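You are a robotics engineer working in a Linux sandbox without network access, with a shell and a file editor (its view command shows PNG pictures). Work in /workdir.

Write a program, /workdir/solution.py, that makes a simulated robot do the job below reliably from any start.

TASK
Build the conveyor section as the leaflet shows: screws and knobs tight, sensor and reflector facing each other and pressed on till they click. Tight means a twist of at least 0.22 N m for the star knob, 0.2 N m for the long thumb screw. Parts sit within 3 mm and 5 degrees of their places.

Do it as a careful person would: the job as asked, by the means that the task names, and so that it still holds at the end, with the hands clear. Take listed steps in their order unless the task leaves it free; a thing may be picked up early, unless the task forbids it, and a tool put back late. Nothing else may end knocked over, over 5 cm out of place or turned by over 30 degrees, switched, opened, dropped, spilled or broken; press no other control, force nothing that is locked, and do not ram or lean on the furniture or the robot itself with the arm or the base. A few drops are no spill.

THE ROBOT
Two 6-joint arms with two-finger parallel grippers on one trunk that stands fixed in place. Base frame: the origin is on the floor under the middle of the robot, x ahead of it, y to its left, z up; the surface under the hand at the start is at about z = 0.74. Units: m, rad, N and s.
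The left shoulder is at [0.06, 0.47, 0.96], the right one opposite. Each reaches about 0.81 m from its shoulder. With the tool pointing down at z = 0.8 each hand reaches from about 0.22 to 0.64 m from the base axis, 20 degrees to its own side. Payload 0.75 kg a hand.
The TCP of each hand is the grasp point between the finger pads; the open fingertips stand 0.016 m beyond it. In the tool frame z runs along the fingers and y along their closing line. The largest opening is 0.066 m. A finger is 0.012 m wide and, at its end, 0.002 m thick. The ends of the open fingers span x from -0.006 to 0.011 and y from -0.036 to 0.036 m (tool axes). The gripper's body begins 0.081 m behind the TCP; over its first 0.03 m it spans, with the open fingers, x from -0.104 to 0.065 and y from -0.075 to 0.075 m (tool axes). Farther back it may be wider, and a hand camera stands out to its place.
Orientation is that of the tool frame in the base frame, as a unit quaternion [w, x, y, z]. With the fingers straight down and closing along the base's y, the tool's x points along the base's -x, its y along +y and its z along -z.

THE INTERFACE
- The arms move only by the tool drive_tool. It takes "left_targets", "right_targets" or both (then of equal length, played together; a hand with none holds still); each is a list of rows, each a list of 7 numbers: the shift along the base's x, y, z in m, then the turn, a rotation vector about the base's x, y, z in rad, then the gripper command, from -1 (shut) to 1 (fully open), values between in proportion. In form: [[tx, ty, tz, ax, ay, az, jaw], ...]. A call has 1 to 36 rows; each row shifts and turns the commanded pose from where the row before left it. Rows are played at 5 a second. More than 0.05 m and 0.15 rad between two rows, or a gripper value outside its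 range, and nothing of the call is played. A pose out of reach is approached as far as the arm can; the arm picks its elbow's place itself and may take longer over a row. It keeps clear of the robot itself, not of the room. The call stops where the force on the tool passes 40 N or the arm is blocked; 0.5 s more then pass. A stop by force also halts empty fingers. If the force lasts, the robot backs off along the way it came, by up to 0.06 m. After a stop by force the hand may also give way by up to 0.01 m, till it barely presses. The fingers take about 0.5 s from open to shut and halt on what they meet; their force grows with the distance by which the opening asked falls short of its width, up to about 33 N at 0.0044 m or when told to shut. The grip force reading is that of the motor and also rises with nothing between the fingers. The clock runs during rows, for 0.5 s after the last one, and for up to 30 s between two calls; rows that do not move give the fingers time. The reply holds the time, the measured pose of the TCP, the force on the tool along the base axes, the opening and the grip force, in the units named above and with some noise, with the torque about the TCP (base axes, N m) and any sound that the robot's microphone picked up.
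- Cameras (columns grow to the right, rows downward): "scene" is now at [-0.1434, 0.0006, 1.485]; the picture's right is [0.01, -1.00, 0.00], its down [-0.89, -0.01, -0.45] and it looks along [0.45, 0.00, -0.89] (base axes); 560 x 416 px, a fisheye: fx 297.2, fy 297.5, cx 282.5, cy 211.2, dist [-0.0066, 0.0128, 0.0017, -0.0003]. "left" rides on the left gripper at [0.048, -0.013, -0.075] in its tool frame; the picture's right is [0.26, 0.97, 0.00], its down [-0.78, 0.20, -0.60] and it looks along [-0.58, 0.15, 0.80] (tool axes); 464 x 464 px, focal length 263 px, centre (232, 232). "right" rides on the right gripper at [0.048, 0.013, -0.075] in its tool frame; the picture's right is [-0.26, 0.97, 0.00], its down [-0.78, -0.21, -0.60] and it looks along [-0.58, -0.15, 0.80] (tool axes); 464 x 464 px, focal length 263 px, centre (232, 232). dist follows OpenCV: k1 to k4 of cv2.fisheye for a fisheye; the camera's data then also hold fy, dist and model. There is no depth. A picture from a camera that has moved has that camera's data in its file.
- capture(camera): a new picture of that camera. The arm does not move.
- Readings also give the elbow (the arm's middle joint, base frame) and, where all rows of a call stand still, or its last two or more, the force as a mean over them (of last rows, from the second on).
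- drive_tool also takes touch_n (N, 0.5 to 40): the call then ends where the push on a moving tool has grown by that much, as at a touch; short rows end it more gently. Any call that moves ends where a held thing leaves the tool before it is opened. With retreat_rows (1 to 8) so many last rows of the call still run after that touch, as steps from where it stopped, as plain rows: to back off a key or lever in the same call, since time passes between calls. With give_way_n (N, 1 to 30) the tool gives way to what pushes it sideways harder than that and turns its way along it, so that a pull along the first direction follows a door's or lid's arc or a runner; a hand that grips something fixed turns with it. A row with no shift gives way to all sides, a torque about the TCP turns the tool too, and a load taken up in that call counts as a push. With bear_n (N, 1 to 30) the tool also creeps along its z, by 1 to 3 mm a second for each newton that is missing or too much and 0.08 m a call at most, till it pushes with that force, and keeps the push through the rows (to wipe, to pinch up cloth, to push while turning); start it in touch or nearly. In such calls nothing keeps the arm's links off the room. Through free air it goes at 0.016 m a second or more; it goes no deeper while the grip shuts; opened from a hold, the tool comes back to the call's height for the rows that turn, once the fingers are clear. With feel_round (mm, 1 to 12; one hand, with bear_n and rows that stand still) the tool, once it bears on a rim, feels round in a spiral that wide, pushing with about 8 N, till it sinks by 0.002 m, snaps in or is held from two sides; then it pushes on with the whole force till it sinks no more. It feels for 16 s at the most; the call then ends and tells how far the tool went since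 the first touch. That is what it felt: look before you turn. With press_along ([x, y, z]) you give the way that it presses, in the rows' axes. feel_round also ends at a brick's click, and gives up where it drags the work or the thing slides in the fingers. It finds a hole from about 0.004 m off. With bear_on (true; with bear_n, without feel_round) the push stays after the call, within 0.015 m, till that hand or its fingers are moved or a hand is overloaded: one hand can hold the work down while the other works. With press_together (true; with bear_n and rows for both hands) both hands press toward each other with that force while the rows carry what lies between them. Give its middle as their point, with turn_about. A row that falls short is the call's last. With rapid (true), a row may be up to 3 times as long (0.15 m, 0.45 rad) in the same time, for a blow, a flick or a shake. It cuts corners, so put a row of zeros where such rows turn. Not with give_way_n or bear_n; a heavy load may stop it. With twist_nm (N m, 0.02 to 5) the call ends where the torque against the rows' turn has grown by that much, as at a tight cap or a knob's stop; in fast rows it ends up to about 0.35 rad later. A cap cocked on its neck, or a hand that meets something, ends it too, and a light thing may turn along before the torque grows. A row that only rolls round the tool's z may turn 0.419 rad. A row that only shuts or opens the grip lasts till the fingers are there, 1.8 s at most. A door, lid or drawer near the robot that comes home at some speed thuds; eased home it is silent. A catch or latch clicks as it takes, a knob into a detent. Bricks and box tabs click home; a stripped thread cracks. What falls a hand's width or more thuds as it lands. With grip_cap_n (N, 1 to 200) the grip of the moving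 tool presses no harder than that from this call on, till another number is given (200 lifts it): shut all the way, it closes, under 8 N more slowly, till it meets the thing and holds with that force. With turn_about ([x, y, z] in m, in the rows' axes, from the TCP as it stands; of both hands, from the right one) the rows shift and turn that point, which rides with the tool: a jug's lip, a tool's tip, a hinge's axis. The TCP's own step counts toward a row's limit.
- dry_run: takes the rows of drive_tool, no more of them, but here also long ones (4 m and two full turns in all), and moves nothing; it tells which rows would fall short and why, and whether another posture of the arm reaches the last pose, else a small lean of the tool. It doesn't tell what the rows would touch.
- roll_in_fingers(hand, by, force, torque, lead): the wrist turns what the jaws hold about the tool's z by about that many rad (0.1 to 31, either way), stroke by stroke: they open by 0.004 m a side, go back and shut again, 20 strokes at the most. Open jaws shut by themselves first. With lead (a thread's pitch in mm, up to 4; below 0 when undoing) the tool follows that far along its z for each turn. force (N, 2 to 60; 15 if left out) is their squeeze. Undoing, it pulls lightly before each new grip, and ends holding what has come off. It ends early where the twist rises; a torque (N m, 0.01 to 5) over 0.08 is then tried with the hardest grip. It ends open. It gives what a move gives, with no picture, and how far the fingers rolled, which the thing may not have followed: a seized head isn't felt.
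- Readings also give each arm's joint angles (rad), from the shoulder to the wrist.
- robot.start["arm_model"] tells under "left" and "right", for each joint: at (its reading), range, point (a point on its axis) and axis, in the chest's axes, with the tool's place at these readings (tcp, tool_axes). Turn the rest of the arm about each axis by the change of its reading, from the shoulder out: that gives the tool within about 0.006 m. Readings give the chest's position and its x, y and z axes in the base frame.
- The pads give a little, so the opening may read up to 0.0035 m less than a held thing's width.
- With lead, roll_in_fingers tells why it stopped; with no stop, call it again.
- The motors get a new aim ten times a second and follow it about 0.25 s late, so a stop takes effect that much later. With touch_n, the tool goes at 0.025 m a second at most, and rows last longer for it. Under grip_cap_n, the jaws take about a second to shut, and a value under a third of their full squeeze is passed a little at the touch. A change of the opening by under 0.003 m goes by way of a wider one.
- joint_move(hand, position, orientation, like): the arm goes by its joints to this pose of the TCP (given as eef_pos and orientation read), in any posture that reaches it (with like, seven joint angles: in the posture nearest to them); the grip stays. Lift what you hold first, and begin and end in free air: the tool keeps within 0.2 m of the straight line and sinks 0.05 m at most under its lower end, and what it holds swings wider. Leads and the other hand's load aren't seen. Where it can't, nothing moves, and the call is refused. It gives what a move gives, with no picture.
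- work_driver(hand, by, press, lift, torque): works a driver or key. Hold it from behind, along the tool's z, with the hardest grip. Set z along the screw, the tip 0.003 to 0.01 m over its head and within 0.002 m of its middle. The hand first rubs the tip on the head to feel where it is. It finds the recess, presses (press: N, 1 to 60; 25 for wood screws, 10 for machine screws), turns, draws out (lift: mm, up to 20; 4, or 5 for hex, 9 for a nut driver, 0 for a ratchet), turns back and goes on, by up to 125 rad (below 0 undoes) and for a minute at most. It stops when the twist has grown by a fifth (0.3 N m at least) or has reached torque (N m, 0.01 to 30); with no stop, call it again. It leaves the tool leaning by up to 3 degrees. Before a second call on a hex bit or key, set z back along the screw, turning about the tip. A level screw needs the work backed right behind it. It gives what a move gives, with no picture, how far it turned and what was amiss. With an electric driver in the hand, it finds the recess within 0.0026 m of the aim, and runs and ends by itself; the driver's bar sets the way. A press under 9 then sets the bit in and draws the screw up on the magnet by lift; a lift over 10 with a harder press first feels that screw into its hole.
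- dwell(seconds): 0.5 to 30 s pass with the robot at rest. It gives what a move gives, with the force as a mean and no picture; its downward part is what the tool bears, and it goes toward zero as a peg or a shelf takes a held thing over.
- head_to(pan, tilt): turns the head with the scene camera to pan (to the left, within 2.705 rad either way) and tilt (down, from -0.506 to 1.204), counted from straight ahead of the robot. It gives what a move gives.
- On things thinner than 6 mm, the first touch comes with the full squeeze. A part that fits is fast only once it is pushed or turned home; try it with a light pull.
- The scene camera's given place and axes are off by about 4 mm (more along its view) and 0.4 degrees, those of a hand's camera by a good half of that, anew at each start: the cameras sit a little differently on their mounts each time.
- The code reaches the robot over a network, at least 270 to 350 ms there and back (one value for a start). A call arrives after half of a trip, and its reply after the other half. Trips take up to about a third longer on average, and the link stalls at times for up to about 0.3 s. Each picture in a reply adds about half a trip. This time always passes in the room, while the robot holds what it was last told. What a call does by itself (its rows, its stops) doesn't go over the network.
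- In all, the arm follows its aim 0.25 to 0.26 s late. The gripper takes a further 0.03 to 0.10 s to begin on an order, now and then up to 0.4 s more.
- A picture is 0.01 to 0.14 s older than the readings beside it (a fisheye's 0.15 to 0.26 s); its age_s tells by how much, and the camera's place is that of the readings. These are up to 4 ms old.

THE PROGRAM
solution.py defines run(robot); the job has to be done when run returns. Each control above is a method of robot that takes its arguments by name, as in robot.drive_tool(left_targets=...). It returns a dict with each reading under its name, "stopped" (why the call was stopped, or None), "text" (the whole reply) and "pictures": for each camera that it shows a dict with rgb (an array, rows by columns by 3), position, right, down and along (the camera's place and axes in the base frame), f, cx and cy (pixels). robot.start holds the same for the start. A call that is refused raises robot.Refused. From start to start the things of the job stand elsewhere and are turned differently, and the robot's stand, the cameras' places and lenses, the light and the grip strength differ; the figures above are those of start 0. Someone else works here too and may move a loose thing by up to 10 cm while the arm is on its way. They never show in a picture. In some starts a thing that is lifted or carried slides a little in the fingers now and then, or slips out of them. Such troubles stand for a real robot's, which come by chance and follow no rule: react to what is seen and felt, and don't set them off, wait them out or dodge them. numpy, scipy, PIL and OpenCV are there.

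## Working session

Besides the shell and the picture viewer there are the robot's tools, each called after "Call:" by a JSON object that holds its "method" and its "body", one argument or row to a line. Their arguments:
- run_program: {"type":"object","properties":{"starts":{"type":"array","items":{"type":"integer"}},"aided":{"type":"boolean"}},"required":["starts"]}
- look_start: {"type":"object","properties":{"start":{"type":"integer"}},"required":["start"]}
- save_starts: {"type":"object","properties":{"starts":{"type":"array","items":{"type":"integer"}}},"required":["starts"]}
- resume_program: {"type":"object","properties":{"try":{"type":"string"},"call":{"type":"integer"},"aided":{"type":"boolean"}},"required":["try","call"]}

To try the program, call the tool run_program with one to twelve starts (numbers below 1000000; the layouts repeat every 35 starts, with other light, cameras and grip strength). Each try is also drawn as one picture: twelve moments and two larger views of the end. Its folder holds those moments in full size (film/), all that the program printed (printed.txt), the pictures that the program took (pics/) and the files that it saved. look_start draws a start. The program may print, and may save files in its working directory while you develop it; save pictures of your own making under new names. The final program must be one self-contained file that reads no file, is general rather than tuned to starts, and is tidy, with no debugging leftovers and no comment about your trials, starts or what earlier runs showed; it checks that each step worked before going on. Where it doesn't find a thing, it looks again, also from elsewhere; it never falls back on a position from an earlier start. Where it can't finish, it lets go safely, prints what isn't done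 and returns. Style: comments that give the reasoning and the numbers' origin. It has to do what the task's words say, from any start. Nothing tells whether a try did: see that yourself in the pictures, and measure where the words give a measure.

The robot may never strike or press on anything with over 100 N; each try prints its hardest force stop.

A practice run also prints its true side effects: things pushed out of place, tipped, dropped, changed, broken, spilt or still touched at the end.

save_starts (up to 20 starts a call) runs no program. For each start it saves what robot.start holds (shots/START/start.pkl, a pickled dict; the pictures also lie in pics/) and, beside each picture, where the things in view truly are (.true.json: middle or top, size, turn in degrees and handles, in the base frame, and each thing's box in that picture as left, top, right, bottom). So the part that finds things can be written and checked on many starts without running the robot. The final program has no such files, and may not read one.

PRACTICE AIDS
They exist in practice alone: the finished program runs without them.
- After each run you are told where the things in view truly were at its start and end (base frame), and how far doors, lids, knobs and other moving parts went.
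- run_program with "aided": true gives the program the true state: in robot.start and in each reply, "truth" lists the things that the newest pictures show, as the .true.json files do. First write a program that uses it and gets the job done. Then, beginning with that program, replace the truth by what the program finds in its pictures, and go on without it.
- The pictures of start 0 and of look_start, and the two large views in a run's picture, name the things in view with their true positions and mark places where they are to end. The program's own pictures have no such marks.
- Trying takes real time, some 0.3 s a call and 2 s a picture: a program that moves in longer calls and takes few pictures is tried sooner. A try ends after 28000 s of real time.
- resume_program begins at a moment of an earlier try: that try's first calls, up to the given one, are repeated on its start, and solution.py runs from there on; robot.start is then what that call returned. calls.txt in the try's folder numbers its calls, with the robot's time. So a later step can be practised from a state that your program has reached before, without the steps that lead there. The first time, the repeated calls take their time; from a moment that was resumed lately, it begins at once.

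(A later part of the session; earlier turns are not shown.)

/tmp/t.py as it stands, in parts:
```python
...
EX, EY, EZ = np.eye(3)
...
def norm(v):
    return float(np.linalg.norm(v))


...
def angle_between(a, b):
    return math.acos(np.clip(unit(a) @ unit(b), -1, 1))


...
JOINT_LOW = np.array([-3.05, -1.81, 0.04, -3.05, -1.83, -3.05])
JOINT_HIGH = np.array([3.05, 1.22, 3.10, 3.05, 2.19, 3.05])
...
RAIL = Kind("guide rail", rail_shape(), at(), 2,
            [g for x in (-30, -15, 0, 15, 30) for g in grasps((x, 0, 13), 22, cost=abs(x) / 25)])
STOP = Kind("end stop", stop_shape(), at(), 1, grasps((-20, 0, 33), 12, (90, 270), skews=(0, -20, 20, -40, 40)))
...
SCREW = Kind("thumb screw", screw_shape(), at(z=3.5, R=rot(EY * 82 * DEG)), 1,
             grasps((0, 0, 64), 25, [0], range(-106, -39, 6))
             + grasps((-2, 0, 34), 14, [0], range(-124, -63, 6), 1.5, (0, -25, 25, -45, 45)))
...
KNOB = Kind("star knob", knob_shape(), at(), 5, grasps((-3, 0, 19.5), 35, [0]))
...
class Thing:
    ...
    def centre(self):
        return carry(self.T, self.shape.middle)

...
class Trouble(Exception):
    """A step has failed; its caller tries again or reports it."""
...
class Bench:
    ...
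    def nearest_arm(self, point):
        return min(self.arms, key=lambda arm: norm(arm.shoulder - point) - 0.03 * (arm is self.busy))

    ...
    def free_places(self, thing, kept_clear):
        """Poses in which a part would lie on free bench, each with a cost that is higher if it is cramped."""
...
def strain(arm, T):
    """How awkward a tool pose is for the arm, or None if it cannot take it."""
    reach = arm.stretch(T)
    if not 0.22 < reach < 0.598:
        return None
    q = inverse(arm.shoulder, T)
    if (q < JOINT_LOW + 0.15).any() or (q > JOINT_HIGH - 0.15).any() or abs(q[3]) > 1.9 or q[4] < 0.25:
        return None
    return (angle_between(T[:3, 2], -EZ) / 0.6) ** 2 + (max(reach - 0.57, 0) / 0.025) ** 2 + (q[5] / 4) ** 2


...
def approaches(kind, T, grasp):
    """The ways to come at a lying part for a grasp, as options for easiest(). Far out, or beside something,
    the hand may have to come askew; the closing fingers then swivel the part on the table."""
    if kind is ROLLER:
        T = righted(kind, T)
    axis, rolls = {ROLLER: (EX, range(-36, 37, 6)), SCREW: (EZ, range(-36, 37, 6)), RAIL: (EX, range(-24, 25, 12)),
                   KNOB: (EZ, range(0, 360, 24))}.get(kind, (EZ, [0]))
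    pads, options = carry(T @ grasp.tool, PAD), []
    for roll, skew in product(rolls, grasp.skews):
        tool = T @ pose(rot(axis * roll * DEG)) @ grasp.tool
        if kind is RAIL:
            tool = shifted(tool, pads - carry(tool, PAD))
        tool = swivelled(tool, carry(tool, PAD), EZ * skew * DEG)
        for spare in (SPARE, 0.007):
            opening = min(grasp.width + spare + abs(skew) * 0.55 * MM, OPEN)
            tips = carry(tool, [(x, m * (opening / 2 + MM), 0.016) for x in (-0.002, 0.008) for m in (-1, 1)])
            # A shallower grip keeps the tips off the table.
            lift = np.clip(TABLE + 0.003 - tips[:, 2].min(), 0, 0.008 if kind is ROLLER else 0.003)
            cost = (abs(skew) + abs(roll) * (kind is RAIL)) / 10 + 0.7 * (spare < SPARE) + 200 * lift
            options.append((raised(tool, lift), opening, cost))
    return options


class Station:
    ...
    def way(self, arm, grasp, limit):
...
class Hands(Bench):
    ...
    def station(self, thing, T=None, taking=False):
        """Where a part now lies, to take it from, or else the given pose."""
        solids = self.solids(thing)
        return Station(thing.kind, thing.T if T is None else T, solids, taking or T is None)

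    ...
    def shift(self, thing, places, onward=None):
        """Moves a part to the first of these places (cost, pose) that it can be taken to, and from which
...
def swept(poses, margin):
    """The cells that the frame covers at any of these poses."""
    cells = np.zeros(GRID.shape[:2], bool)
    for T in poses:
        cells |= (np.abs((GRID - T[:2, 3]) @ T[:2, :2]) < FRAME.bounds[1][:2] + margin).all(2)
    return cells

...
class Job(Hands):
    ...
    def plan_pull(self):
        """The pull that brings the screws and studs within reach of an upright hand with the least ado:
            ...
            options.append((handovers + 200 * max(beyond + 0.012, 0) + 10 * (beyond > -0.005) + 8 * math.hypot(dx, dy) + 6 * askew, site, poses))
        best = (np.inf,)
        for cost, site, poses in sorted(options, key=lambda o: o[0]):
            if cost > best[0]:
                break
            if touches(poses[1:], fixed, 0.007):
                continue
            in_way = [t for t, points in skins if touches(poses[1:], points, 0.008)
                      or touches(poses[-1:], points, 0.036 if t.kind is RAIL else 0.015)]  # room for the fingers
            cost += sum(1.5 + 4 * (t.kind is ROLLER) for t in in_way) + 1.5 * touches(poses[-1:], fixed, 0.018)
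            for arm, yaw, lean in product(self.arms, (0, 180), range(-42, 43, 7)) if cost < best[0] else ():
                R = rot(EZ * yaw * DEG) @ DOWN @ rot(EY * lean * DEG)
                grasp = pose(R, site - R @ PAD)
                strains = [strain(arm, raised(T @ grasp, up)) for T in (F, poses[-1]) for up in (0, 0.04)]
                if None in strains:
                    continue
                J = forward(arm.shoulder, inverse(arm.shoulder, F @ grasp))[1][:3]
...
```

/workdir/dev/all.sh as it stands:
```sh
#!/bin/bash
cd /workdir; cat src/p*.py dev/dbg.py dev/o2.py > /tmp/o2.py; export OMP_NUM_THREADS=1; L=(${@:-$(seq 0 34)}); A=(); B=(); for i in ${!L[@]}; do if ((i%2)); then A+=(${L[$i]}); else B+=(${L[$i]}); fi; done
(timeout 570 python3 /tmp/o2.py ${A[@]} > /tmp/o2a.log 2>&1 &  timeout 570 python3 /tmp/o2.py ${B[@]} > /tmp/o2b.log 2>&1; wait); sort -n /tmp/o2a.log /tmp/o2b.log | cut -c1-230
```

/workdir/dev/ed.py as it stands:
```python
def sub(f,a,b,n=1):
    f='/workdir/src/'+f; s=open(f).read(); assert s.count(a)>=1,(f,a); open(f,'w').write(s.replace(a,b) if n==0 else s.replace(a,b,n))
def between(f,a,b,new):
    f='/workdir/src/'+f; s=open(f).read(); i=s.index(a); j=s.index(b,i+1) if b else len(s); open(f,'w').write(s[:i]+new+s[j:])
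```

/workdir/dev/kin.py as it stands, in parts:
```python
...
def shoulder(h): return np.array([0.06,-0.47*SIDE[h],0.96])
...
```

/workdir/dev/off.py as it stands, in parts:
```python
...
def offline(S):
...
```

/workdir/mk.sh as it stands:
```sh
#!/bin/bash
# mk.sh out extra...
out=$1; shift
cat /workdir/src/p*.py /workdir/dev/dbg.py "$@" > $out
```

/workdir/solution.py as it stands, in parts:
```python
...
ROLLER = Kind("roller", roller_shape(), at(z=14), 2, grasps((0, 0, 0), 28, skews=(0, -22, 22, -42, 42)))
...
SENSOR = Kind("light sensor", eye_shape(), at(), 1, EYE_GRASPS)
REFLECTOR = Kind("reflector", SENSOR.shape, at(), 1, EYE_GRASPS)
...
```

```bash
cd /workdir; cat > /tmp/e.py <<'EOF'
exec(open('/workdir/dev/ed.py').read())
sub('p8_job.py',"0.036 if t.kind is RAIL else 0.015)]  # room for the fingers","0.075 if t.kind is RAIL else 0.015)]  # room for the hand")
sub('p7_hands.py',"""    if (q < JOINT_LOW + 0.15).any() or (q > JOINT_HIGH - 0.15).any() or abs(q[3]) > 1.9 or q[4] < 0.25:
        return None
    return (angle_between(T[:3, 2], -EZ) / 0.6) ** 2 + (max(reach - 0.57, 0) / 0.025) ** 2 + (q[5] / 4) ** 2""",
"""    if (np.minimum(q - JOINT_LOW, JOINT_HIGH - q) < (0.15, 0.04, 0.15, 0.15, 0.15, 0.15)).any() or abs(q[3]) > 1.9 or q[4] < 0.25:
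        return None
    return ((angle_between(T[:3, 2], -EZ) / 0.6) ** 2 + (max(reach - 0.57, 0) / 0.025) ** 2 + (q[5] / 4) ** 2
            + (max(q[1] - 1.07, 0) / 0.08) ** 2)""")
sub('p7_hands.py',"""RAIL: (EX, range(-24, 25, 12)),
                   KNOB: (EZ, range(0, 360, 24))}""","""RAIL: (EX, range(-24, 25, 12)),
                   STOP: (EY, range(-24, 25, 12)), KNOB: (EZ, range(0, 360, 24))}""")
sub('p7_hands.py',"        if kind is RAIL:\n            tool","        if kind in (RAIL, STOP):\n            tool")
sub('p7_hands.py',"abs(roll) * (kind is RAIL))","abs(roll) * (kind in (RAIL, STOP)))")
EOF
python3 /tmp/e.py; dev/all.sh 4 8 24 12;  cat > dev/b4.py <<'EOF'
exec(open('dev/off.py').read().split("if __name__")[0])
job,b=offline(7)
arm,grasp,poses,in_way=job.plan_pull()
thing=[t for t in in_way if t.kind is SCREW][0]
pl=job.free_places(thing,swept(poses,0.02)); print(len(pl),thing.centre)
start=job.station(thing)
for a in job.arms: print(a.side,[ (g.lean,round(w.cost,1)) for g in SCREW.grasps if (w:=start.way(a,g,20))])
goal = poses[-1] @ next(p.seat for p in job.places if p.kind is thing.kind); print(goal[:3,3])
ps=np.array([T[:2,3] for c,T in pl]); print(ps.min(0),ps.max(0))
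EOF
cat src/p*.py dev/dbg.py dev/b4.py > /tmp/t.py; python3 /tmp/t.py | grep -v lead
```

```text
4 carries 19 t 14 lead 42 left | shifts: rail rail knob knob | hard: screw 4.70/-58 screw 4.74/-70 
8 carries 23 t 16 lead 55 left | shifts: rail screw reflector rail roller* screw knob knob | hard: stop 3.98/-6 screw 4.99/-52 screw 3.65/-58 
12 carries 20 t 11 lead 40 left | shifts: rail rail knob knob* reflector | hard: stop 4.54/42 
24 carries 21 t 14 lead 45 left | shifts: rail rail roller* knob knob reflector | hard: screw 4.06/-58 screw 4.77/-52 
pull 19.2 right [-0.08  0.08  0.05] [0.57 0.08] to [ 0.42 -0.08] 87 (np.float64(6.168284447355798), np.float64(-0.010747734833284728)) ['guide rail', 'guide rail', 'star knob', 'thumb screw']
26548 [ 0.47 -0.2   0.75]
left []
right [(-40, np.float64(2.2)), (-46, np.float64(1.3)), (-52, np.float64(1.0)), (-58, np.float64(0.8)), (-64, np.float64(0.6)), (-64, np.float64(1.0)), (-70, np.float64(0.5)), (-70, np.float64(0.8)), (-76, np.float64(0.4)), (-76, np.float64(0.7)), (-82, np.float64(0.4)), (-82, np.float64(0.6)), (-88, np.float64(0.5)), (-88, np.float64(0.7)), (-94, np.float64(0.6)), (-94, np.float64(0.9)), (-100, np.float64(0.7)), (-100, np.float64(1.2)), (-106, np.float64(1.0)), (-106, np.float64(1.4)), (-112, np.float64(2.5)), (-118, np.float64(5.0)), (-124, np.float64(6.6))]
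[0.46 0.08 0.78]
[ 0.32 -0.58] [0.93 0.67]
```

```bash
cd /workdir; cat > /tmp/e.py <<'EOF'
exec(open('/workdir/dev/ed.py').read())
between('p8_job.py',"                shoulder = self.nearest_arm(goal[:3, 3]).shoulder[:2]","                    raise Trouble(f\"no place was found","""                places = self.free_places(thing, swept(poses, 0.02))
                # It goes where the hand that will fit it reaches with ease, or else the hand that is nearest.
                if not any(self.shift(thing, [(cost + 3 * max(abs(norm(T[:2, 3] - hand.shoulder[:2]) - 0.39) - 0.09, 0)
                                               + 0.3 * norm(T[:2, 3] - thing.centre[:2]), T) for cost, T in places])
                           for hand in (self.nearest_arm(goal[:3, 3]), self.nearest_arm(thing.centre))):
""")
EOF
python3 /tmp/e.py; dev/all.sh
```

```text
0 carries 21 t 23 lead 40 right | shifts: rail knob rail screw | hard: screw 3.80/-52 
1 carries 19 t 12 lead 54 left | shifts: rail rail screw knob | hard: screw 4.27/-58 screw 3.80/-58 
2 carries 21 t 16 lead 40 left | shifts: rail rail screw knob knob reflector | hard:  
3 carries 20 t 15 lead 40 left | shifts: rail rail screw knob knob | hard: screw 4.87/-58 reflector 3.74/42 
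4 carries 19 t 15 lead 42 left | shifts: rail rail knob knob | hard: screw 4.70/-58 screw 4.74/-70 
5 carries 24 t 28 lead 40 right | shifts: rail screw rail reflector screw screw | hard: screw 5.39/-76 
6 carries 22 t 20 lead 48 left | shifts: rail screw rail screw screw knob knob | hard: screw 3.62/-58 
7 carries 23 t 39 lead 48 right | shifts: rail knob rail screw screw | hard: screw 4.28/-64 screw 4.36/-64 
8 carries 23 t 16 lead 55 left | shifts: rail screw reflector rail roller* screw knob knob | hard: stop 3.98/-6 screw 4.99/-52 screw 3.65/-58 
9 carries 19 t 11 lead 48 left | shifts: rail rail knob knob | hard: screw 3.69/-52 reflector 4.59/-30 
10 carries 25 t 26 lead 42 right | shifts: rail sensor rail knob stop screw knob | hard: screw 3.70/-52 
11 carries 20 t 16 lead 45 left | shifts: rail rail screw knob knob | hard: screw 3.58/-46 screw 3.61/-46 
12 carries 20 t 13 lead 40 left | shifts: rail rail knob knob* reflector | hard: stop 4.54/42 
13 carries 20 t 13 lead 50 left | shifts: rail rail knob knob reflector | hard: reflector 4.97/-36 
14 carries 20 t 15 lead 40 left | shifts: rail rail knob knob reflector | hard: screw 5.95/-70 
15 carries 18 t 14 lead 47 left | shifts: rail rail knob | hard: screw 5.15/-64 screw 5.05/-58 
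16 carries 23 t 28 lead 47 right | shifts: screw rail rail screw knob | hard: screw 4.25/-58 
17 carries 20 t 12 lead 46 left | shifts: rail rail roller knob knob | hard: screw 3.59/-58 
18 carries 21 t 15 lead 45 left | shifts: rail rail screw knob knob reflector | hard:  
19 carries 21 t 15 lead 47 left | shifts: rail rail screw screw knob knob | hard: screw 3.96/-46 
20 carries 25 t 23 lead 42 right | shifts: knob rail rail stop screw knob knob | hard: screw 5.82/-76 screw 5.27/-64 
21 carries 19 t 11 lead 49 left | shifts: rail rail knob knob | hard: screw 3.69/-58 
22 carries 20 t 19 lead 43 left | shifts: rail rail screw knob knob | hard: screw 4.57/-58 
23 carries 20 t 13 lead 45 left | shifts: rail rail knob knob reflector | hard:  
24 carries 21 t 15 lead 45 left | shifts: rail rail roller* knob knob reflector | hard: screw 4.06/-58 screw 4.77/-52 
25 carries 24 t 27 lead 41 right | shifts: rail reflector knob rail screw screw | hard:  
26 carries 21 t 14 lead 53 left | shifts: rail knob rail screw knob reflector | hard: screw 4.41/-58 reflector 4.65/30 
27 carries 19 t 11 lead 40 left | shifts: rail knob rail knob | hard: reflector 5.67/-42 
28 carries 20 t 12 lead 40 left | shifts: rail rail knob knob reflector | hard: screw 4.92/-70 screw 4.07/-58 
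29 carries 20 t 9 lead 48 left | shifts: rail rail roller knob knob | hard: screw 4.26/-52 
30 carries 19 t 10 lead 52 left | shifts: rail rail knob knob | hard: screw 4.92/-64 
31 carries 21 t 15 lead 41 left | shifts: rail knob reflector rail screw* knob | hard:  
32 carries 20 t 11 lead 40 left | shifts: rail rail roller* knob knob | hard: stop 5.85/36 screw 5.43/-70 
33 carries 20 t 13 lead 51 left | shifts: rail rail screw knob knob | hard:  
34 carries 20 t 10 lead 53 left | shifts: rail rail screw knob knob | hard: screw 3.97/-52 screw 4.25/-52 
```

```bash
cd /workdir; cat > dev/modes.py <<'EOF'
START=int(os.getcwd().rpartition('start')[2]) if 'start' in os.getcwd() else -1
exec(MODES)
_lp=leaflet_places
def leaflet_places(far): return [p for p in _lp(far) if p.kind not in SKIP]
_ck=checkpoint
def checkpoint(job,tag=''):
    _ck(job,tag)
    if job.rig.last['t']>TMAX: raise SystemExit
_run=run
def run(robot):
    try: _run(robot)
    except SystemExit: print('time is up')
EOF
cat > /tmp/m.py <<'EOF'
MODES="""
SKIP=(ROLLER,STOP,SCREW) if START in (37,38,42,47) else (ROLLER,RAIL,KNOB)
TMAX=1250
"""
EOF
cat > /tmp/m2.py <<'EOF'
if RAIL in SKIP: SKIP+=(SENSOR,REFLECTOR)
EOF
./mk.sh solution.py /tmp/m.py dev/modes.py /tmp/m2.py; python3 -c "import solution"
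```

```text
(no output)
```

Call:
{"method": "run_program", "body": {
  "starts": [37,38,42,47,39,43,45,55],
  "aided": true
}}

```text
start 37: the program crashed; ended at 497 s after 224 calls; force stops 4, the hardest at 44 N; side effects: star knob1 is still touched; picture: runs/030_start37/film.png
truly, at the start (base frame, m): conveyor frame middle [0.519, 0.178, 0.785], turned -91.0 degrees; short steel roller middle [0.318, 0.487, 0.762], turned -94.0 degrees; short steel roller middle [0.368, 0.483, 0.762], turned -94.0 degrees; short steel roller middle [0.418, 0.48, 0.762], turned -94.0 degrees; short steel roller middle [0.468, 0.476, 0.762], turned -94.0 degrees; short steel roller middle [0.518, 0.472, 0.762], turned -94.0 degrees; short steel roller middle [0.568, 0.469, 0.762], turned -94.0 degrees; guide rail middle [0.325, 0.172, 0.751], turned -93.0 degrees; guide rail middle [0.38, 0.198, 0.751], turned 93.0 degrees; end stop middle [0.412, -0.355, 0.762], turned 89.0 degrees; star knob middle [0.373, -0.068, 0.752], turned -172.0 degrees; star knob middle [0.523, -0.339, 0.752], turned -164.0 degrees; long thumb screw middle [0.637, -0.214, 0.749], turned 149.0 degrees; long thumb screw middle [0.567, -0.107, 0.749], turned 52.0 degrees; light sensor middle [0.313, -0.07, 0.76], turned 115.0 degrees; reflector middle [0.287, -0.22, 0.76], turned 93.0 degrees
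truly, at the end (base frame, m): conveyor frame middle [0.319, 0.138, 0.786], turned -101.0 degrees; short steel roller middle [0.318, 0.487, 0.762], turned -94.0 degrees; short steel roller middle [0.368, 0.483, 0.762], turned -94.0 degrees; short steel roller middle [0.418, 0.48, 0.762], turned -94.0 degrees; short steel roller middle [0.468, 0.476, 0.762], turned -94.0 degrees; short steel roller middle [0.518, 0.472, 0.762], turned -94.0 degrees; short steel roller middle [0.568, 0.469, 0.762], turned -94.0 degrees; guide rail middle [0.397, 0.144, 0.814], turned -101.0 degrees; guide rail middle [0.247, 0.176, 0.803], turned 79.0 degrees; end stop middle [0.412, -0.355, 0.762], turned 89.0 degrees; star knob middle [0.395, 0.144, 0.844], turned -119.0 degrees; star knob middle [0.523, -0.339, 0.752], turned -164.0 degrees; long thumb screw middle [0.637, -0.214, 0.749], turned 149.0 degrees; long thumb screw middle [0.567, -0.107, 0.749], turned 52.0 degrees; light sensor middle [0.285, -0.091, 0.76], turned 153.0 degrees; reflector middle [0.287, -0.22, 0.76], turned 93.0 degrees
While fitting the far star knob: the left arm was stopped on its way (stopped in row 7 (left hand): the force on the tool passed its limit at 40 N (the readings are from after the stop); the commanded pose is now the measured one).
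Then: the left arm was stopped on its way (stopped in row 12 (left hand): the arm was blocked; the commanded pose is now the measured one).
Then: the left arm was stopped on its way (stopped in row 5 (left hand): the force on the tool passed its limit at 40 N (the readings are from after the stop); the commanded pose is now the measured one).
Then: the left arm was stopped on its way (stopped in row 5 (left hand): the force on the tool passed its limit at 44 N (the readings are from after the stop); the commanded pose is now the measured one).
Traceback (most recent call last):
  File "solution.py", line 2286, in run
    try: _run(robot)
         ~~~~^^^^^^^
  File "solution.py", line 2198, in run
    Job(robot).work()
    ~~~~~~~~~~~~~~~^^
  File "solution.py", line 2191, in work
    self.use(None)
    ~~~~~~~~^^^^^^
  File "solution.py", line 1273, in use
    self.park(self.busy)
    ~~~~~~~~~^^^^^^^^^^^
  File "solution.py", line 1268, in park
    self.go(arm, pose(rot(EZ * 0.5 * SIGN[arm.side]) @ DOWN, (0.3, 0.6 * SIGN[arm.side], 1.0)))
    ~~~~~~~^^^^^^^^^^^^^^^^^^^^^^^^^^^^^^^^^^^^^^^^^^^^^^^^^^^^^^^^^^^^^^^^^^^^^^^^^^^^^^^^^^^^
  File "solution.py", line 1265, in go
    raise Trouble(f"the {arm.side} arm was stopped on its way ({stopped})")
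<run_path>.Trouble: the left arm was stopped on its way (stopped in row 6 (left hand): the force on the tool passed its limit at 40 N (the readings are from after the stop); the commanded pose is now the measured one)

start 38: the program ran to its end; ended at 958 s after 476 calls; force stops 0; side effects: none; picture: runs/030_start38/film.png
truly, at the start (base frame, m): conveyor frame middle [0.504, 0.14, 0.785], turned -92.0 degrees; short steel roller middle [0.37, 0.48, 0.762], turned -104.0 degrees; short steel roller middle [0.418, 0.468, 0.762], turned -104.0 degrees; short steel roller middle [0.467, 0.455, 0.762], turned -104.0 degrees; short steel roller middle [0.515, 0.443, 0.762], turned -104.0 degrees; short steel roller middle [0.564, 0.431, 0.762], turned -104.0 degrees; short steel roller middle [0.612, 0.418, 0.762], turned -104.0 degrees; guide rail middle [0.291, 0.254, 0.751], turned -91.0 degrees; guide rail middle [0.341, 0.065, 0.751], turned -87.0 degrees; end stop middle [0.562, -0.238, 0.762], turned 6.0 degrees; star knob middle [0.372, -0.178, 0.752], turned -98.0 degrees; star knob middle [0.499, -0.336, 0.752], turned -4.0 degrees; long thumb screw middle [0.308, -0.246, 0.75], turned -104.0 degrees; long thumb screw middle [0.442, -0.156, 0.749], turned -142.0 degrees; light sensor middle [0.281, -0.028, 0.76], turned -180.0 degrees; reflector middle [0.322, -0.349, 0.76], turned -122.0 degrees
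truly, at the end (base frame, m): conveyor frame middle [0.469, 0.167, 0.785], turned -91.0 degrees; short steel roller middle [0.37, 0.48, 0.762], turned -104.0 degrees; short steel roller middle [0.418, 0.468, 0.762], turned -104.0 degrees; short steel roller middle [0.467, 0.455, 0.762], turned -104.0 degrees; short steel roller middle [0.515, 0.443, 0.762], turned -104.0 degrees; short steel roller middle [0.564, 0.431, 0.762], turned -104.0 degrees; short steel roller middle [0.612, 0.418, 0.762], turned -104.0 degrees; guide rail middle [0.393, 0.19, 0.807], turned -91.0 degrees; guide rail middle [0.545, 0.189, 0.807], turned -91.0 degrees; end stop middle [0.562, -0.238, 0.762], turned 6.0 degrees; star knob middle [0.546, 0.189, 0.83], turned 71.0 degrees; star knob middle [0.392, 0.191, 0.83], turned 100.0 degrees; long thumb screw middle [0.308, -0.246, 0.75], turned -104.0 degrees; long thumb screw middle [0.442, -0.156, 0.749], turned -142.0 degrees; light sensor middle [0.391, 0.091, 0.838], turned -91.0 degrees; reflector middle [0.545, 0.089, 0.838], turned -91.0 degrees
While bringing the frame near: the guide rail is no longer where it was.
While fitting the reflector: the grip on the reflector closed to 28 mm.
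While fitting the reflector: the grip on the reflector closed to 28 mm.
The conveyor section is built.

start 42: the program ran to its end; ended at 1087 s after 518 calls; force stops 0; side effects: none; picture: runs/030_start42/film.png
truly, at the start (base frame, m): conveyor frame middle [0.569, 0.083, 0.785], turned 89.0 degrees; short steel roller middle [0.44, 0.404, 0.762], turned -101.0 degrees; short steel roller middle [0.489, 0.394, 0.762], turned -101.0 degrees; short steel roller middle [0.538, 0.385, 0.762], turned -101.0 degrees; short steel roller middle [0.587, 0.375, 0.762], turned -101.0 degrees; short steel roller middle [0.636, 0.366, 0.762], turned -101.0 degrees; short steel roller middle [0.685, 0.357, 0.762], turned -101.0 degrees; guide rail middle [0.338, 0.05, 0.751], turned -93.0 degrees; guide rail middle [0.423, 0.071, 0.751], turned -88.0 degrees; end stop middle [0.378, -0.387, 0.762], turned 175.0 degrees; star knob middle [0.574, -0.212, 0.752], turned 160.0 degrees; star knob middle [0.388, -0.142, 0.752], turned -31.0 degrees; long thumb screw middle [0.372, -0.276, 0.749], turned -175.0 degrees; long thumb screw middle [0.474, -0.202, 0.749], turned -176.0 degrees; light sensor middle [0.555, -0.391, 0.76], turned 10.0 degrees; reflector middle [0.626, -0.321, 0.76], turned 3.0 degrees
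truly, at the end (base frame, m): conveyor frame middle [0.426, 0.136, 0.785], turned 83.0 degrees; short steel roller middle [0.44, 0.404, 0.762], turned -101.0 degrees; short steel roller middle [0.489, 0.394, 0.762], turned -101.0 degrees; short steel roller middle [0.538, 0.385, 0.762], turned -101.0 degrees; short steel roller middle [0.587, 0.375, 0.762], turned -101.0 degrees; short steel roller middle [0.636, 0.366, 0.762], turned -101.0 degrees; short steel roller middle [0.685, 0.357, 0.762], turned -101.0 degrees; guide rail middle [0.5, 0.103, 0.807], turned -97.0 degrees; guide rail middle [0.347, 0.121, 0.807], turned -97.0 degrees; end stop middle [0.378, -0.387, 0.762], turned 175.0 degrees; star knob middle [0.347, 0.122, 0.83], turned 103.0 degrees; star knob middle [0.5, 0.104, 0.83], turned 129.0 degrees; long thumb screw middle [0.372, -0.276, 0.749], turned -175.0 degrees; long thumb screw middle [0.474, -0.202, 0.749], turned -176.0 degrees; light sensor middle [0.511, 0.203, 0.838], turned 83.0 degrees; reflector middle [0.359, 0.221, 0.838], turned 83.0 degrees
The conveyor section is built.

start 47: the program ran to its end; ended at 973 s after 473 calls; force stops 0; side effects: none; picture: runs/030_start47/film.png
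truly, at the start (base frame, m): conveyor frame middle [0.586, 0.138, 0.785], turned -86.0 degrees; short steel roller middle [0.359, 0.526, 0.762], turned -99.0 degrees; short steel roller middle [0.409, 0.518, 0.762], turned -99.0 degrees; short steel roller middle [0.458, 0.51, 0.762], turned -99.0 degrees; short steel roller middle [0.507, 0.502, 0.762], turned -99.0 degrees; short steel roller middle [0.722, 0.455, 0.754], turned 136.0 degrees; short steel roller middle [0.606, 0.486, 0.762], turned -99.0 degrees; guide rail middle [0.351, 0.114, 0.751], turned -96.0 degrees; guide rail middle [0.432, 0.167, 0.751], turned -93.0 degrees; end stop middle [0.606, -0.103, 0.762], turned -89.0 degrees; star knob middle [0.717, -0.158, 0.752], turned -81.0 degrees; star knob middle [0.491, -0.121, 0.752], turned -72.0 degrees; long thumb screw middle [0.321, -0.098, 0.749], turned -37.0 degrees; long thumb screw middle [0.431, -0.299, 0.749], turned 119.0 degrees; light sensor middle [0.365, -0.187, 0.76], turned 62.0 degrees; reflector middle [0.552, -0.302, 0.76], turned 176.0 degrees
truly, at the end (base frame, m): conveyor frame middle [0.465, 0.21, 0.785], turned -91.0 degrees; short steel roller middle [0.359, 0.526, 0.762], turned -99.0 degrees; short steel roller middle [0.409, 0.518, 0.762], turned -99.0 degrees; short steel roller middle [0.458, 0.51, 0.762], turned -99.0 degrees; short steel roller middle [0.507, 0.502, 0.762], turned -99.0 degrees; short steel roller middle [0.722, 0.455, 0.754], turned 136.0 degrees; short steel roller middle [0.606, 0.486, 0.762], turned -99.0 degrees; guide rail middle [0.543, 0.232, 0.807], turned -91.0 degrees; guide rail middle [0.388, 0.234, 0.807], turned -91.0 degrees; end stop middle [0.606, -0.103, 0.762], turned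 -89.0 degrees; star knob middle [0.389, 0.235, 0.83], turned 65.0 degrees; star knob middle [0.543, 0.232, 0.83], turned 136.0 degrees; long thumb screw middle [0.321, -0.098, 0.749], turned -37.0 degrees; long thumb screw middle [0.431, -0.299, 0.749], turned 119.0 degrees; light sensor middle [0.387, 0.135, 0.838], turned -91.0 degrees; reflector middle [0.541, 0.132, 0.838], turned -91.0 degrees
The conveyor section is built.

start 39: the program crashed; ended at 158 s after 51 calls; force stops 0; side effects: none; picture: runs/030_start39/film.png
truly, at the start (base frame, m): conveyor frame middle [0.502, 0.082, 0.785], turned -89.0 degrees; short steel roller middle [0.365, 0.442, 0.762], turned -104.0 degrees; short steel roller middle [0.413, 0.43, 0.762], turned -104.0 degrees; short steel roller middle [0.461, 0.417, 0.762], turned -104.0 degrees; short steel roller middle [0.51, 0.405, 0.762], turned -104.0 degrees; short steel roller middle [0.558, 0.393, 0.762], turned -104.0 degrees; short steel roller middle [0.607, 0.381, 0.762], turned -104.0 degrees; guide rail middle [0.27, 0.135, 0.751], turned -91.0 degrees; guide rail middle [0.36, 0.111, 0.751], turned -93.0 degrees; end stop middle [0.5, -0.193, 0.762], turned 113.0 degrees; star knob middle [0.365, -0.155, 0.752], turned -20.0 degrees; star knob middle [0.328, -0.483, 0.752], turned -78.0 degrees; long thumb screw middle [0.363, -0.266, 0.75], turned 105.0 degrees; long thumb screw middle [0.531, -0.293, 0.749], turned 25.0 degrees; light sensor middle [0.308, -0.215, 0.76], turned -98.0 degrees; reflector middle [0.363, -0.4, 0.76], turned -178.0 degrees
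truly, at the end (base frame, m): conveyor frame middle [0.502, 0.082, 0.785], turned -89.0 degrees; short steel roller middle [0.365, 0.442, 0.762], turned -104.0 degrees; short steel roller middle [0.413, 0.43, 0.762], turned -104.0 degrees; short steel roller middle [0.461, 0.417, 0.762], turned -104.0 degrees; short steel roller middle [0.51, 0.405, 0.762], turned -104.0 degrees; short steel roller middle [0.558, 0.393, 0.762], turned -104.0 degrees; short steel roller middle [0.607, 0.381, 0.762], turned -104.0 degrees; guide rail middle [0.27, 0.135, 0.751], turned -91.0 degrees; guide rail middle [0.36, 0.111, 0.751], turned -93.0 degrees; end stop middle [0.5, -0.193, 0.762], turned 113.0 degrees; star knob middle [0.365, -0.155, 0.752], turned -20.0 degrees; star knob middle [0.328, -0.483, 0.752], turned -78.0 degrees; long thumb screw middle [0.363, -0.266, 0.75], turned 105.0 degrees; long thumb screw middle [0.531, -0.293, 0.749], turned 25.0 degrees; light sensor middle [0.308, -0.215, 0.76], turned -98.0 degrees; reflector middle [0.363, -0.4, 0.76], turned -178.0 degrees
Traceback (most recent call last):
  File "solution.py", line 2286, in run
    try: _run(robot)
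         ~~~~^^^^^^^
  File "solution.py", line 2198, in run
    Job(robot).work()
    ~~~~~~~~~~~~~~~^^
  File "solution.py", line 2175, in work
    method(*arguments)
    ~~~~~~^^^^^^^^^^^^
  File "solution.py", line 1896, in bring_frame_near
    goal = poses[-1] @ next(p.seat for p in self.places if p.kind is thing.kind)
                       ~~~~^^^^^^^^^^^^^^^^^^^^^^^^^^^^^^^^^^^^^^^^^^^^^^^^^^^^^
StopIteration

start 43: the program crashed; ended at 196 s after 63 calls; force stops 0; side effects: none; picture: runs/030_start43/film.png
truly, at the start (base frame, m): conveyor frame middle [0.537, 0.126, 0.785], turned -90.0 degrees; short steel roller middle [0.363, 0.479, 0.762], turned -102.0 degrees; short steel roller middle [0.412, 0.469, 0.762], turned -102.0 degrees; short steel roller middle [0.461, 0.459, 0.762], turned -102.0 degrees; short steel roller middle [0.51, 0.449, 0.762], turned -102.0 degrees; short steel roller middle [0.559, 0.439, 0.762], turned -102.0 degrees; short steel roller middle [0.75, 0.4, 0.754], turned 76.0 degrees; guide rail middle [0.34, 0.171, 0.751], turned -95.0 degrees; guide rail middle [0.414, 0.14, 0.751], turned -91.0 degrees; end stop middle [0.704, -0.244, 0.762], turned 5.0 degrees; star knob middle [0.384, -0.308, 0.752], turned 137.0 degrees; star knob middle [0.374, -0.206, 0.752], turned 3.0 degrees; long thumb screw middle [0.38, -0.089, 0.749], turned -62.0 degrees; long thumb screw middle [0.443, -0.198, 0.749], turned -36.0 degrees; light sensor middle [0.533, -0.104, 0.76], turned 57.0 degrees; reflector middle [0.384, -0.036, 0.76], turned -21.0 degrees
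truly, at the end (base frame, m): conveyor frame middle [0.537, 0.126, 0.785], turned -90.0 degrees; short steel roller middle [0.363, 0.479, 0.762], turned -102.0 degrees; short steel roller middle [0.412, 0.469, 0.762], turned -102.0 degrees; short steel roller middle [0.461, 0.459, 0.762], turned -102.0 degrees; short steel roller middle [0.51, 0.449, 0.762], turned -102.0 degrees; short steel roller middle [0.559, 0.439, 0.762], turned -102.0 degrees; short steel roller middle [0.75, 0.4, 0.754], turned 76.0 degrees; guide rail middle [0.34, 0.171, 0.751], turned -95.0 degrees; guide rail middle [0.414, 0.14, 0.751], turned -91.0 degrees; end stop middle [0.704, -0.244, 0.762], turned 5.0 degrees; star knob middle [0.384, -0.308, 0.752], turned 137.0 degrees; star knob middle [0.374, -0.206, 0.752], turned 3.0 degrees; long thumb screw middle [0.38, -0.089, 0.749], turned -62.0 degrees; long thumb screw middle [0.443, -0.198, 0.749], turned -36.0 degrees; light sensor middle [0.533, -0.104, 0.76], turned 57.0 degrees; reflector middle [0.384, -0.036, 0.76], turned -21.0 degrees
Traceback (most recent call last):
  File "solution.py", line 2286, in run
    try: _run(robot)
         ~~~~^^^^^^^
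  File "solution.py", line 2198, in run
    Job(robot).work()
    ~~~~~~~~~~~~~~~^^
  File "solution.py", line 2175, in work
    method(*arguments)
    ~~~~~~^^^^^^^^^^^^
  File "solution.py", line 1896, in bring_frame_near
    goal = poses[-1] @ next(p.seat for p in self.places if p.kind is thing.kind)
                       ~~~~^^^^^^^^^^^^^^^^^^^^^^^^^^^^^^^^^^^^^^^^^^^^^^^^^^^^^
StopIteration

start 45: the program crashed; ended at 163 s after 52 calls; force stops 0; side effects: none; picture: runs/030_start45/film.png
truly, at the start (base frame, m): conveyor frame middle [0.551, -0.052, 0.785], turned -88.0 degrees; short steel roller middle [0.348, 0.302, 0.762], turned -94.0 degrees; short steel roller middle [0.398, 0.299, 0.762], turned -94.0 degrees; short steel roller middle [0.448, 0.295, 0.762], turned -94.0 degrees; short steel roller middle [0.497, 0.292, 0.762], turned -94.0 degrees; short steel roller middle [0.547, 0.288, 0.762], turned -94.0 degrees; short steel roller middle [0.597, 0.284, 0.762], turned -94.0 degrees; guide rail middle [0.319, 0.001, 0.751], turned 92.0 degrees; guide rail middle [0.39, -0.034, 0.751], turned -90.0 degrees; end stop middle [0.535, -0.324, 0.762], turned -79.0 degrees; star knob middle [0.415, -0.271, 0.752], turned -143.0 degrees; star knob middle [0.728, -0.292, 0.752], turned -63.0 degrees; long thumb screw middle [0.299, -0.353, 0.747], turned 111.0 degrees; long thumb screw middle [0.684, -0.494, 0.75], turned -149.0 degrees; light sensor middle [0.332, -0.273, 0.76], turned -80.0 degrees; reflector middle [0.381, -0.364, 0.76], turned -135.0 degrees
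truly, at the end (base frame, m): conveyor frame middle [0.551, -0.052, 0.785], turned -88.0 degrees; short steel roller middle [0.348, 0.302, 0.762], turned -94.0 degrees; short steel roller middle [0.398, 0.299, 0.762], turned -94.0 degrees; short steel roller middle [0.448, 0.295, 0.762], turned -94.0 degrees; short steel roller middle [0.497, 0.292, 0.762], turned -94.0 degrees; short steel roller middle [0.547, 0.288, 0.762], turned -94.0 degrees; short steel roller middle [0.597, 0.284, 0.762], turned -94.0 degrees; guide rail middle [0.319, 0.001, 0.751], turned 92.0 degrees; guide rail middle [0.39, -0.034, 0.751], turned -90.0 degrees; end stop middle [0.535, -0.324, 0.762], turned -79.0 degrees; star knob middle [0.415, -0.271, 0.752], turned -143.0 degrees; star knob middle [0.728, -0.292, 0.752], turned -63.0 degrees; long thumb screw middle [0.299, -0.353, 0.747], turned 111.0 degrees; long thumb screw middle [0.684, -0.494, 0.75], turned -149.0 degrees; light sensor middle [0.332, -0.273, 0.76], turned -80.0 degrees; reflector middle [0.381, -0.364, 0.76], turned -135.0 degrees
Traceback (most recent call last):
  File "solution.py", line 2286, in run
    try: _run(robot)
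         ~~~~^^^^^^^
  File "solution.py", line 2198, in run
    Job(robot).work()
    ~~~~~~~~~~~~~~~^^
  File "solution.py", line 2175, in work
    method(*arguments)
    ~~~~~~^^^^^^^^^^^^
  File "solution.py", line 1896, in bring_frame_near
    goal = poses[-1] @ next(p.seat for p in self.places if p.kind is thing.kind)
                       ~~~~^^^^^^^^^^^^^^^^^^^^^^^^^^^^^^^^^^^^^^^^^^^^^^^^^^^^^
StopIteration

start 55: the program crashed; ended at 166 s after 51 calls; force stops 0; side effects: none; picture: runs/030_start55/film.png
truly, at the start (base frame, m): conveyor frame middle [0.584, -0.033, 0.785], turned -88.0 degrees; short steel roller middle [0.413, 0.262, 0.762], turned -69.0 degrees; short steel roller middle [0.46, 0.28, 0.762], turned -69.0 degrees; short steel roller middle [0.506, 0.299, 0.762], turned -69.0 degrees; short steel roller middle [0.553, 0.317, 0.762], turned -69.0 degrees; short steel roller middle [0.599, 0.335, 0.762], turned -69.0 degrees; short steel roller middle [0.646, 0.353, 0.762], turned -69.0 degrees; guide rail middle [0.374, 0.016, 0.751], turned -90.0 degrees; guide rail middle [0.453, -0.018, 0.751], turned -92.0 degrees; end stop middle [0.481, -0.27, 0.762], turned 111.0 degrees; star knob middle [0.359, -0.314, 0.752], turned 45.0 degrees; star knob middle [0.623, -0.269, 0.752], turned -79.0 degrees; long thumb screw middle [0.624, -0.457, 0.75], turned -64.0 degrees; long thumb screw middle [0.336, -0.473, 0.749], turned -170.0 degrees; light sensor middle [0.487, -0.486, 0.76], turned -35.0 degrees; reflector middle [0.433, -0.497, 0.76], turned 172.0 degrees
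truly, at the end (base frame, m): conveyor frame middle [0.584, -0.033, 0.785], turned -88.0 degrees; short steel roller middle [0.413, 0.262, 0.762], turned -69.0 degrees; short steel roller middle [0.46, 0.28, 0.762], turned -69.0 degrees; short steel roller middle [0.506, 0.299, 0.762], turned -69.0 degrees; short steel roller middle [0.553, 0.317, 0.762], turned -69.0 degrees; short steel roller middle [0.599, 0.335, 0.762], turned -69.0 degrees; short steel roller middle [0.646, 0.353, 0.762], turned -69.0 degrees; guide rail middle [0.374, 0.016, 0.751], turned -90.0 degrees; guide rail middle [0.453, -0.018, 0.751], turned -92.0 degrees; end stop middle [0.481, -0.27, 0.762], turned 111.0 degrees; star knob middle [0.359, -0.314, 0.752], turned 45.0 degrees; star knob middle [0.623, -0.269, 0.752], turned -79.0 degrees; long thumb screw middle [0.624, -0.457, 0.75], turned -64.0 degrees; long thumb screw middle [0.336, -0.473, 0.749], turned -170.0 degrees; light sensor middle [0.487, -0.486, 0.76], turned -35.0 degrees; reflector middle [0.433, -0.497, 0.76], turned 172.0 degrees
Traceback (most recent call last):
  File "solution.py", line 2286, in run
    try: _run(robot)
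         ~~~~^^^^^^^
  File "solution.py", line 2198, in run
    Job(robot).work()
    ~~~~~~~~~~~~~~~^^
  File "solution.py", line 2175, in work
    method(*arguments)
    ~~~~~~^^^^^^^^^^^^
  File "solution.py", line 1896, in bring_frame_near
    goal = poses[-1] @ next(p.seat for p in self.places if p.kind is thing.kind)
                       ~~~~^^^^^^^^^^^^^^^^^^^^^^^^^^^^^^^^^^^^^^^^^^^^^^^^^^^^^
StopIteration
```

```bash
cd /workdir; grep -v "^   merit\|^guess\|lead" runs/030_start37/log.txt | tail -120 | cut -c1-170
```

```text
  37.1 p3 frame left score 0.75 n 693 [ 1.  -0.3  0.1 -0.  -0.1  0.1]
  43.3 p4 frame left score 0.74 n 765 [ 0.4  0.   0.5  0.  -0.1 -0. ]
  46.7 p5 frame left score 0.77 n 671 [ 0.1 -0.5 -0.3  0.1 -0.1 -0. ]
  57.8 p6 frame right score 0.73 n 837 [ 8.1  1.3  3.  -1.  -1.8  0.9]
  62.1 p7 frame right score 0.70 n 767 [-1.1 -0.5 -2.  -0.2  0.4 -0. ]
  67.7 p8 frame right score 0.70 n 756 [-0.6  0.9  0.4  0.2 -0.1  0. ]
  71.6 p9 frame right score 0.69 n 645 [-0.  -0.2 -0.1  0.   0.  -0. ]
  86.7 p10 stock left score 0.00 n 0 None
  94.7 p11 stock left score 0.00 n 0 None
 109.4 p12 stock right score 0.00 n 0 None
 122.2 p13 stock left score 0.00 n 0 None
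 128.0 p14 stock left score 0.00 n 0 None
 137.7 p15 stock right score 0.00 n 0 None
 143.3 p16 stock right score 0.00 n 0 None
 147.8 p17 stock right score 0.00 n 0 None
== checkpoint 47 bringing the frame near t=148
pull 8.8 left [ 0.03 -0.08  0.04] [0.51 0.18] to [0.47 0.19] -94 (np.float64(3.6610712539623336), np.float64(-0.02422617091311352)) ['guide rail', 'guide rail']
 166.5 p18 guide rail left score 0.97 n 273 [ 0.2  0.2 -0.1  0.  -0.   0.1]
shift guide rail [0.32 0.17 0.74] 90 left 0.07 1
 181.7 p19 guide rail left score 0.85 n 186 [-0.1  0.1 -0.2 -0.  -0.3  0.1]
  grip 21.7 of 22.0 [-0.3  0.6  1.   0.2  0.   0. ]
   slid? 0.85 0.86 160 [-0.4  0.  -0.2 -0.   0.1 -0.1]
 190.0 p20 held guide rail left score 0.85 n 160 [ 0.  -0.4  0.1  0.1 -0.   0.1]
   slid? 0.84 0.84 160 [-0.4  0.1 -0.1 -0.1  0.1 -0.2]
 192.1 p21 held guide rail left score 0.84 n 160 [ 0.1 -0.4  0.1  0.1 -0.   0.1]
  set down [ 0.1 -0.6 -0.4 -0.1 -0.1  0. ]
 205.2 p22 guide rail left score 0.97 n 273 [ 0.1 -0.4 -0.2  0.  -0.1  0. ]
shift guide rail [0.41 0.6  0.74] 170 left 0.06 1
 219.9 p23 guide rail left score 0.82 n 186 [ 0.6 -0.4 -0.2  0.  -0.2  0.1]
  grip 21.4 of 22.0 [-1.   0.9  0.9  0.1  0.2  0.1]
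   slid? 0.86 0.87 159 [ 0.8 -0.1 -0.3 -0.1  0.1 -0.1]
 230.5 p24 held guide rail left score 0.86 n 159 [-0.   0.4  0.1  0.1 -0.   0. ]
   slid? 0.83 0.87 157 [ 1.2 -0.3 -1.2 -0.4  0.4 -0.1]
 237.5 p25 held guide rail left score 0.83 n 157 [-0.3 -0.1  0.2  0.2  0.1  0. ]
  set down [-0.2 -0.8  0.4  0.1  0.1 -0.2]
 252.3 p26 frame left score 0.77 n 381 [-0.1  0.5 -0.8  0.1  0.1  0. ]
  pulled None [ 1.7  9.  -3.2  1.6  0.  -0.2] [ 23.6 -11.1   2.4]
 272.0 p27 frame left score 0.78 n 781 [ 0.6 -2.   0.   0.1 -0.  -0.6]
  frame [0.47 0.19] -94.3 (np.float64(3.907166864495419), np.float64(-0.025298911313158645))
== checkpoint 108 fitting the far rail t=272
 276.3 p28 guide rail left score 0.96 n 273 [ 0.4  1.  -0.4  0.  -0.1 -0.2]
plan guide rail left 0.11 0 34
 281.2 p29 guide rail left score 0.90 n 186 [-0.1 -0.3  0.  -0.  -0.3  0.1]
  grip 21.7 of 22.0 [ 0.2 -0.1 -0.5 -0.  -0.1  0.3]
   slid? 0.84 0.83 160 [-0.8  0.1  0.1 -0.1 -0.1 -0.1]
 287.2 p30 held guide rail left score 0.84 n 158 [ 0.  -0.6  0.  -0.1 -0.   0.1]
   slid? 0.81 0.81 157 [-0.5 -0.1 -0.2  0.1 -0.  -0.1]
 292.5 p31 held guide rail left score 0.81 n 157 [-0.1 -0.5  0.1 -0.1  0.1  0.1]
 292.5 p32 frame left score 0.96 n 90 [ 0.1 -0.2 -0.  -0.1  0.   0. ]
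  align [  1.9  -2.1 -38.3  -0.2  -0.5  -0. ] lean 0
   slid? 0.80 0.80 158 [-0.8  0.   0.1  0.1 -0.2 -0. ]
 295.8 p33 held guide rail left score 0.80 n 157 [-0.1 -0.5  0.1 -0.1  0.1  0.1]
 295.8 p34 frame left score 0.85 n 133 [-0.2 -0.  -0.  -0.  -0.   0. ]
  align [ -1.8   1.5 -39.2   0.2   0.2  -0. ] lean 0
   peck 0 [0. 0.] [-0.1 -0.2 27.8  0.1  0.1 -0.1]
  down [ 0.4  0.3 -0.1  0.1 -0.2 -0.1] [ 4.5 -1.9 11.2]
 310.4 p35 frame left score 0.79 n 116 [ 0.  -0.2  0.  -0.1 -0.1  0. ]
 310.4 p36 seated guide rail left score 0.86 n 162 [ 0.7  0.7  0.5  0.1  0.  -0.2]
== checkpoint 130 fitting the near rail t=310
 320.8 p37 guide rail left score 0.96 n 273 [-0.1  0.8  0.3  0.1  0.  -0.4]
plan guide rail left 0.08 0 34
 325.9 p38 guide rail left score 0.89 n 184 [ 0.5 -0.4  0.5  0.2 -0.1  0.1]
  grip 21.6 of 22.0 [-0.1 -0.1 -0.9 -0.1  0.2  0.1]
   slid? 0.81 0.86 155 [ 1.1 -0.3 -1.2 -0.5  0.2 -0.2]
 331.9 p39 held guide rail left score 0.81 n 157 [-0.1 -0.1  0.2  0.2 -0.   0.1]
   slid? 0.82 0.84 159 [ 1.  -0.2 -0.7 -0.2  0.1 -0.1]
 337.3 p40 held guide rail left score 0.82 n 158 [-0.1  0.3  0.1 -0.  -0.   0.1]
 337.3 p41 frame left score 0.82 n 118 [ 0.   0.6 -0.1 -0.   0.1  0. ]
  align [  1.    0.4 -40.8  -0.1  -0.3   0.1] lean 0
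   slid? 0.78 0.79 159 [ 0.7 -0.1 -0.1  0.1 -0.1 -0. ]
 340.6 p42 held guide rail left score 0.78 n 158 [-0.   0.3  0.  -0.1  0.1  0. ]
 340.6 p43 frame left score 0.82 n 143 [ 0.2  0.1 -0.1 -0.   0.1  0.1]
  align [  1.1  -0.7 -37.6  -0.   -0.4   0.1] lean 0
   peck 0 [0. 0.] [-0.1  0.2 29.6 -0.  -0.1  0.1]
  down [ 0.3 -0.3 -0.3 -0.  -0.1  0. ] [ 0.4 -0.4  7.9]
 354.4 p44 frame left score 0.80 n 167 [-0.3  0.2  0.1  0.   0.1 -0. ]
 354.4 p45 seated guide rail left score 0.93 n 167 [ 1.   0.9  0.3 -0.1 -0.1 -0.1]
== checkpoint 153 fitting the far star knob t=354
 365.8 p46 star knob right score 0.55 n 152 [ 1.7  0.   0.1  0.  -0.   1.1]
shift star knob [0.29 0.05 0.74] 0 right 0.01 1
 380.7 p47 star knob right score 0.51 n 150 [-0.1 -0.1  0.1 -0.  -0.   0.1]
  grip 34.6 of 35.0 [ 1.2 -0.3 -0.3  0.1 -0.4  0.1]
   slid? 0.56 0.62 130 [ -0.5   0.1  -0.7  -0.7   0.8 -47.7]
 390.4 p48 held star knob right score 0.56 n 130 [ 0.7  0.8  0.2 -0.2  0.1 46.9]
   slid? 0.59 0.66 130 [ -0.5   0.1  -0.9  -0.7   0.8 -47.3]
 395.4 p49 held star knob right score 0.59 n 131 [-0.3  1.   0.3  0.1  0.1 46.6]
  set down [ 0.3  0.5 -0.5 -0.  -0.  -0.1]
 416.4 p50 star knob left score 0.62 n 152 [-1.8  0.2  0.3 -0.  -0.  73.7]
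plan star knob left 0.04 0 47
 420.2 p51 star knob left score 0.67 n 151 [-0.1 -0.2  0.2  0.   0.  -0.4]
  grip 33.9 of 35.0 [ 0.4  0.5 -0.7 -0.1 -0.2 -0. ]
   slid? 0.25 0.63 129 [  5.8  -0.1  -1.9  -0.4   1.1 -25. ]
 429.5 p52 held star knob left score 0.63 n 129 [-5.6  1.6  1.9  0.6  1.1 25. ]
   slid? 0.62 0.69 130 [-0.5  0.1  1.  -0.   0.1  1.5]
 440.5 p53 held star knob left score 0.62 n 130 [-0.1  0.1 -0.2 -0.1 -0.1 -0.8]
 440.5 p54 frame left score 0.83 n 158 [ 0.2  0.5  0.1  0.2 -0.  -0. ]
  align [-0.3 -1.3 -9.9  0.3  0.   0.8] lean 2
   slid? 0.64 0.68 128 [-0.6  0.1  1.  -0.  -0.1  1.5]
 444.4 p55 held star knob left score 0.64 n 126 [-0.1  0.1 -0.2 -0.1 -0.  -0.9]
 444.4 p56 frame left score 0.82 n 152 [ 0.   0.3  0.2  0.2  0.  -0. ]
  align [ 0.2  0.9 -8.5  0.1 -0.1 -0.1] lean 2
   peck 0 [0. 0.] [ 0.5 -1.2  0.4 -0.  -0.1 -0.2]
   peck 1 [0. 0.] [ 0.4 -1.3  0.5 -0.1 -0.2 -0.1]
   peck 2 [0. 0.] [ 0.1 -1.   0.4 -0.1 -0.1 -0.2]
   peck 3 [0. 0.] [ 0.1  1.3  2.1  0.  -0.2 -0. ]
   peck 4 [0. 0.] [ 0.3  1.3  2.2 -0.1 -0.3 -0. ]
   peck 5 [0. 0.] [ 0.4  1.1  2.1 -0.1 -0.4  0.2]
   peck 6 [0. 0.] [-1.5 -1.7  1.8 -0.2 -0.3 -0.2]
   peck 7 [0. 0.] [-1.2 -0.4  1.9 -0.3 -0.4 -0.2]
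   slid? 0.62 0.70 119 [  0.3  -0.    1.6  -1.9   0.6 -63.5]
 464.7 p57 held star knob left score 0.62 n 116 [ 0.4 -0.3 -0.3 -0.2 -0.1 63.5]
 464.7 p58 frame left score 0.83 n 144 [-0.3  0.1  0.1  0.1 -0.   0. ]
  align [ -0.6   1.   -1.    0.2   0.3 -64.2] lean 2
   slid? 0.59 0.65 119 [  0.5   0.1   1.7  -2.1   1.  -62.9]
 470.9 p59 held star knob left score 0.59 n 116 [-0.2 -0.6 -0.2  0.6 -0.6 63.1]
 470.9 p60 frame left score 0.46 n 114 [ 0.1  0.9  0.2  0.  -0.1  0.1]
TROUBLE fitting the far star knob the left arm was stopped on its way (stopped in row 7 (left hand): the force on the tool passed its limit at 40 N (the readings are from
TROUBLE then the left arm was stopped on its way (stopped in row 12 (left hand): the arm was blocked; the commanded pose is now the measured one)
TROUBLE then the left arm was stopped on its way (stopped in row 5 (left hand): the force on the tool passed its limit at 40 N (the readings are from after the stop); the
TROUBLE then the left arm was stopped on its way (stopped in row 5 (left hand): the force on the tool passed its limit at 44 N (the readings are from after the stop); the
```

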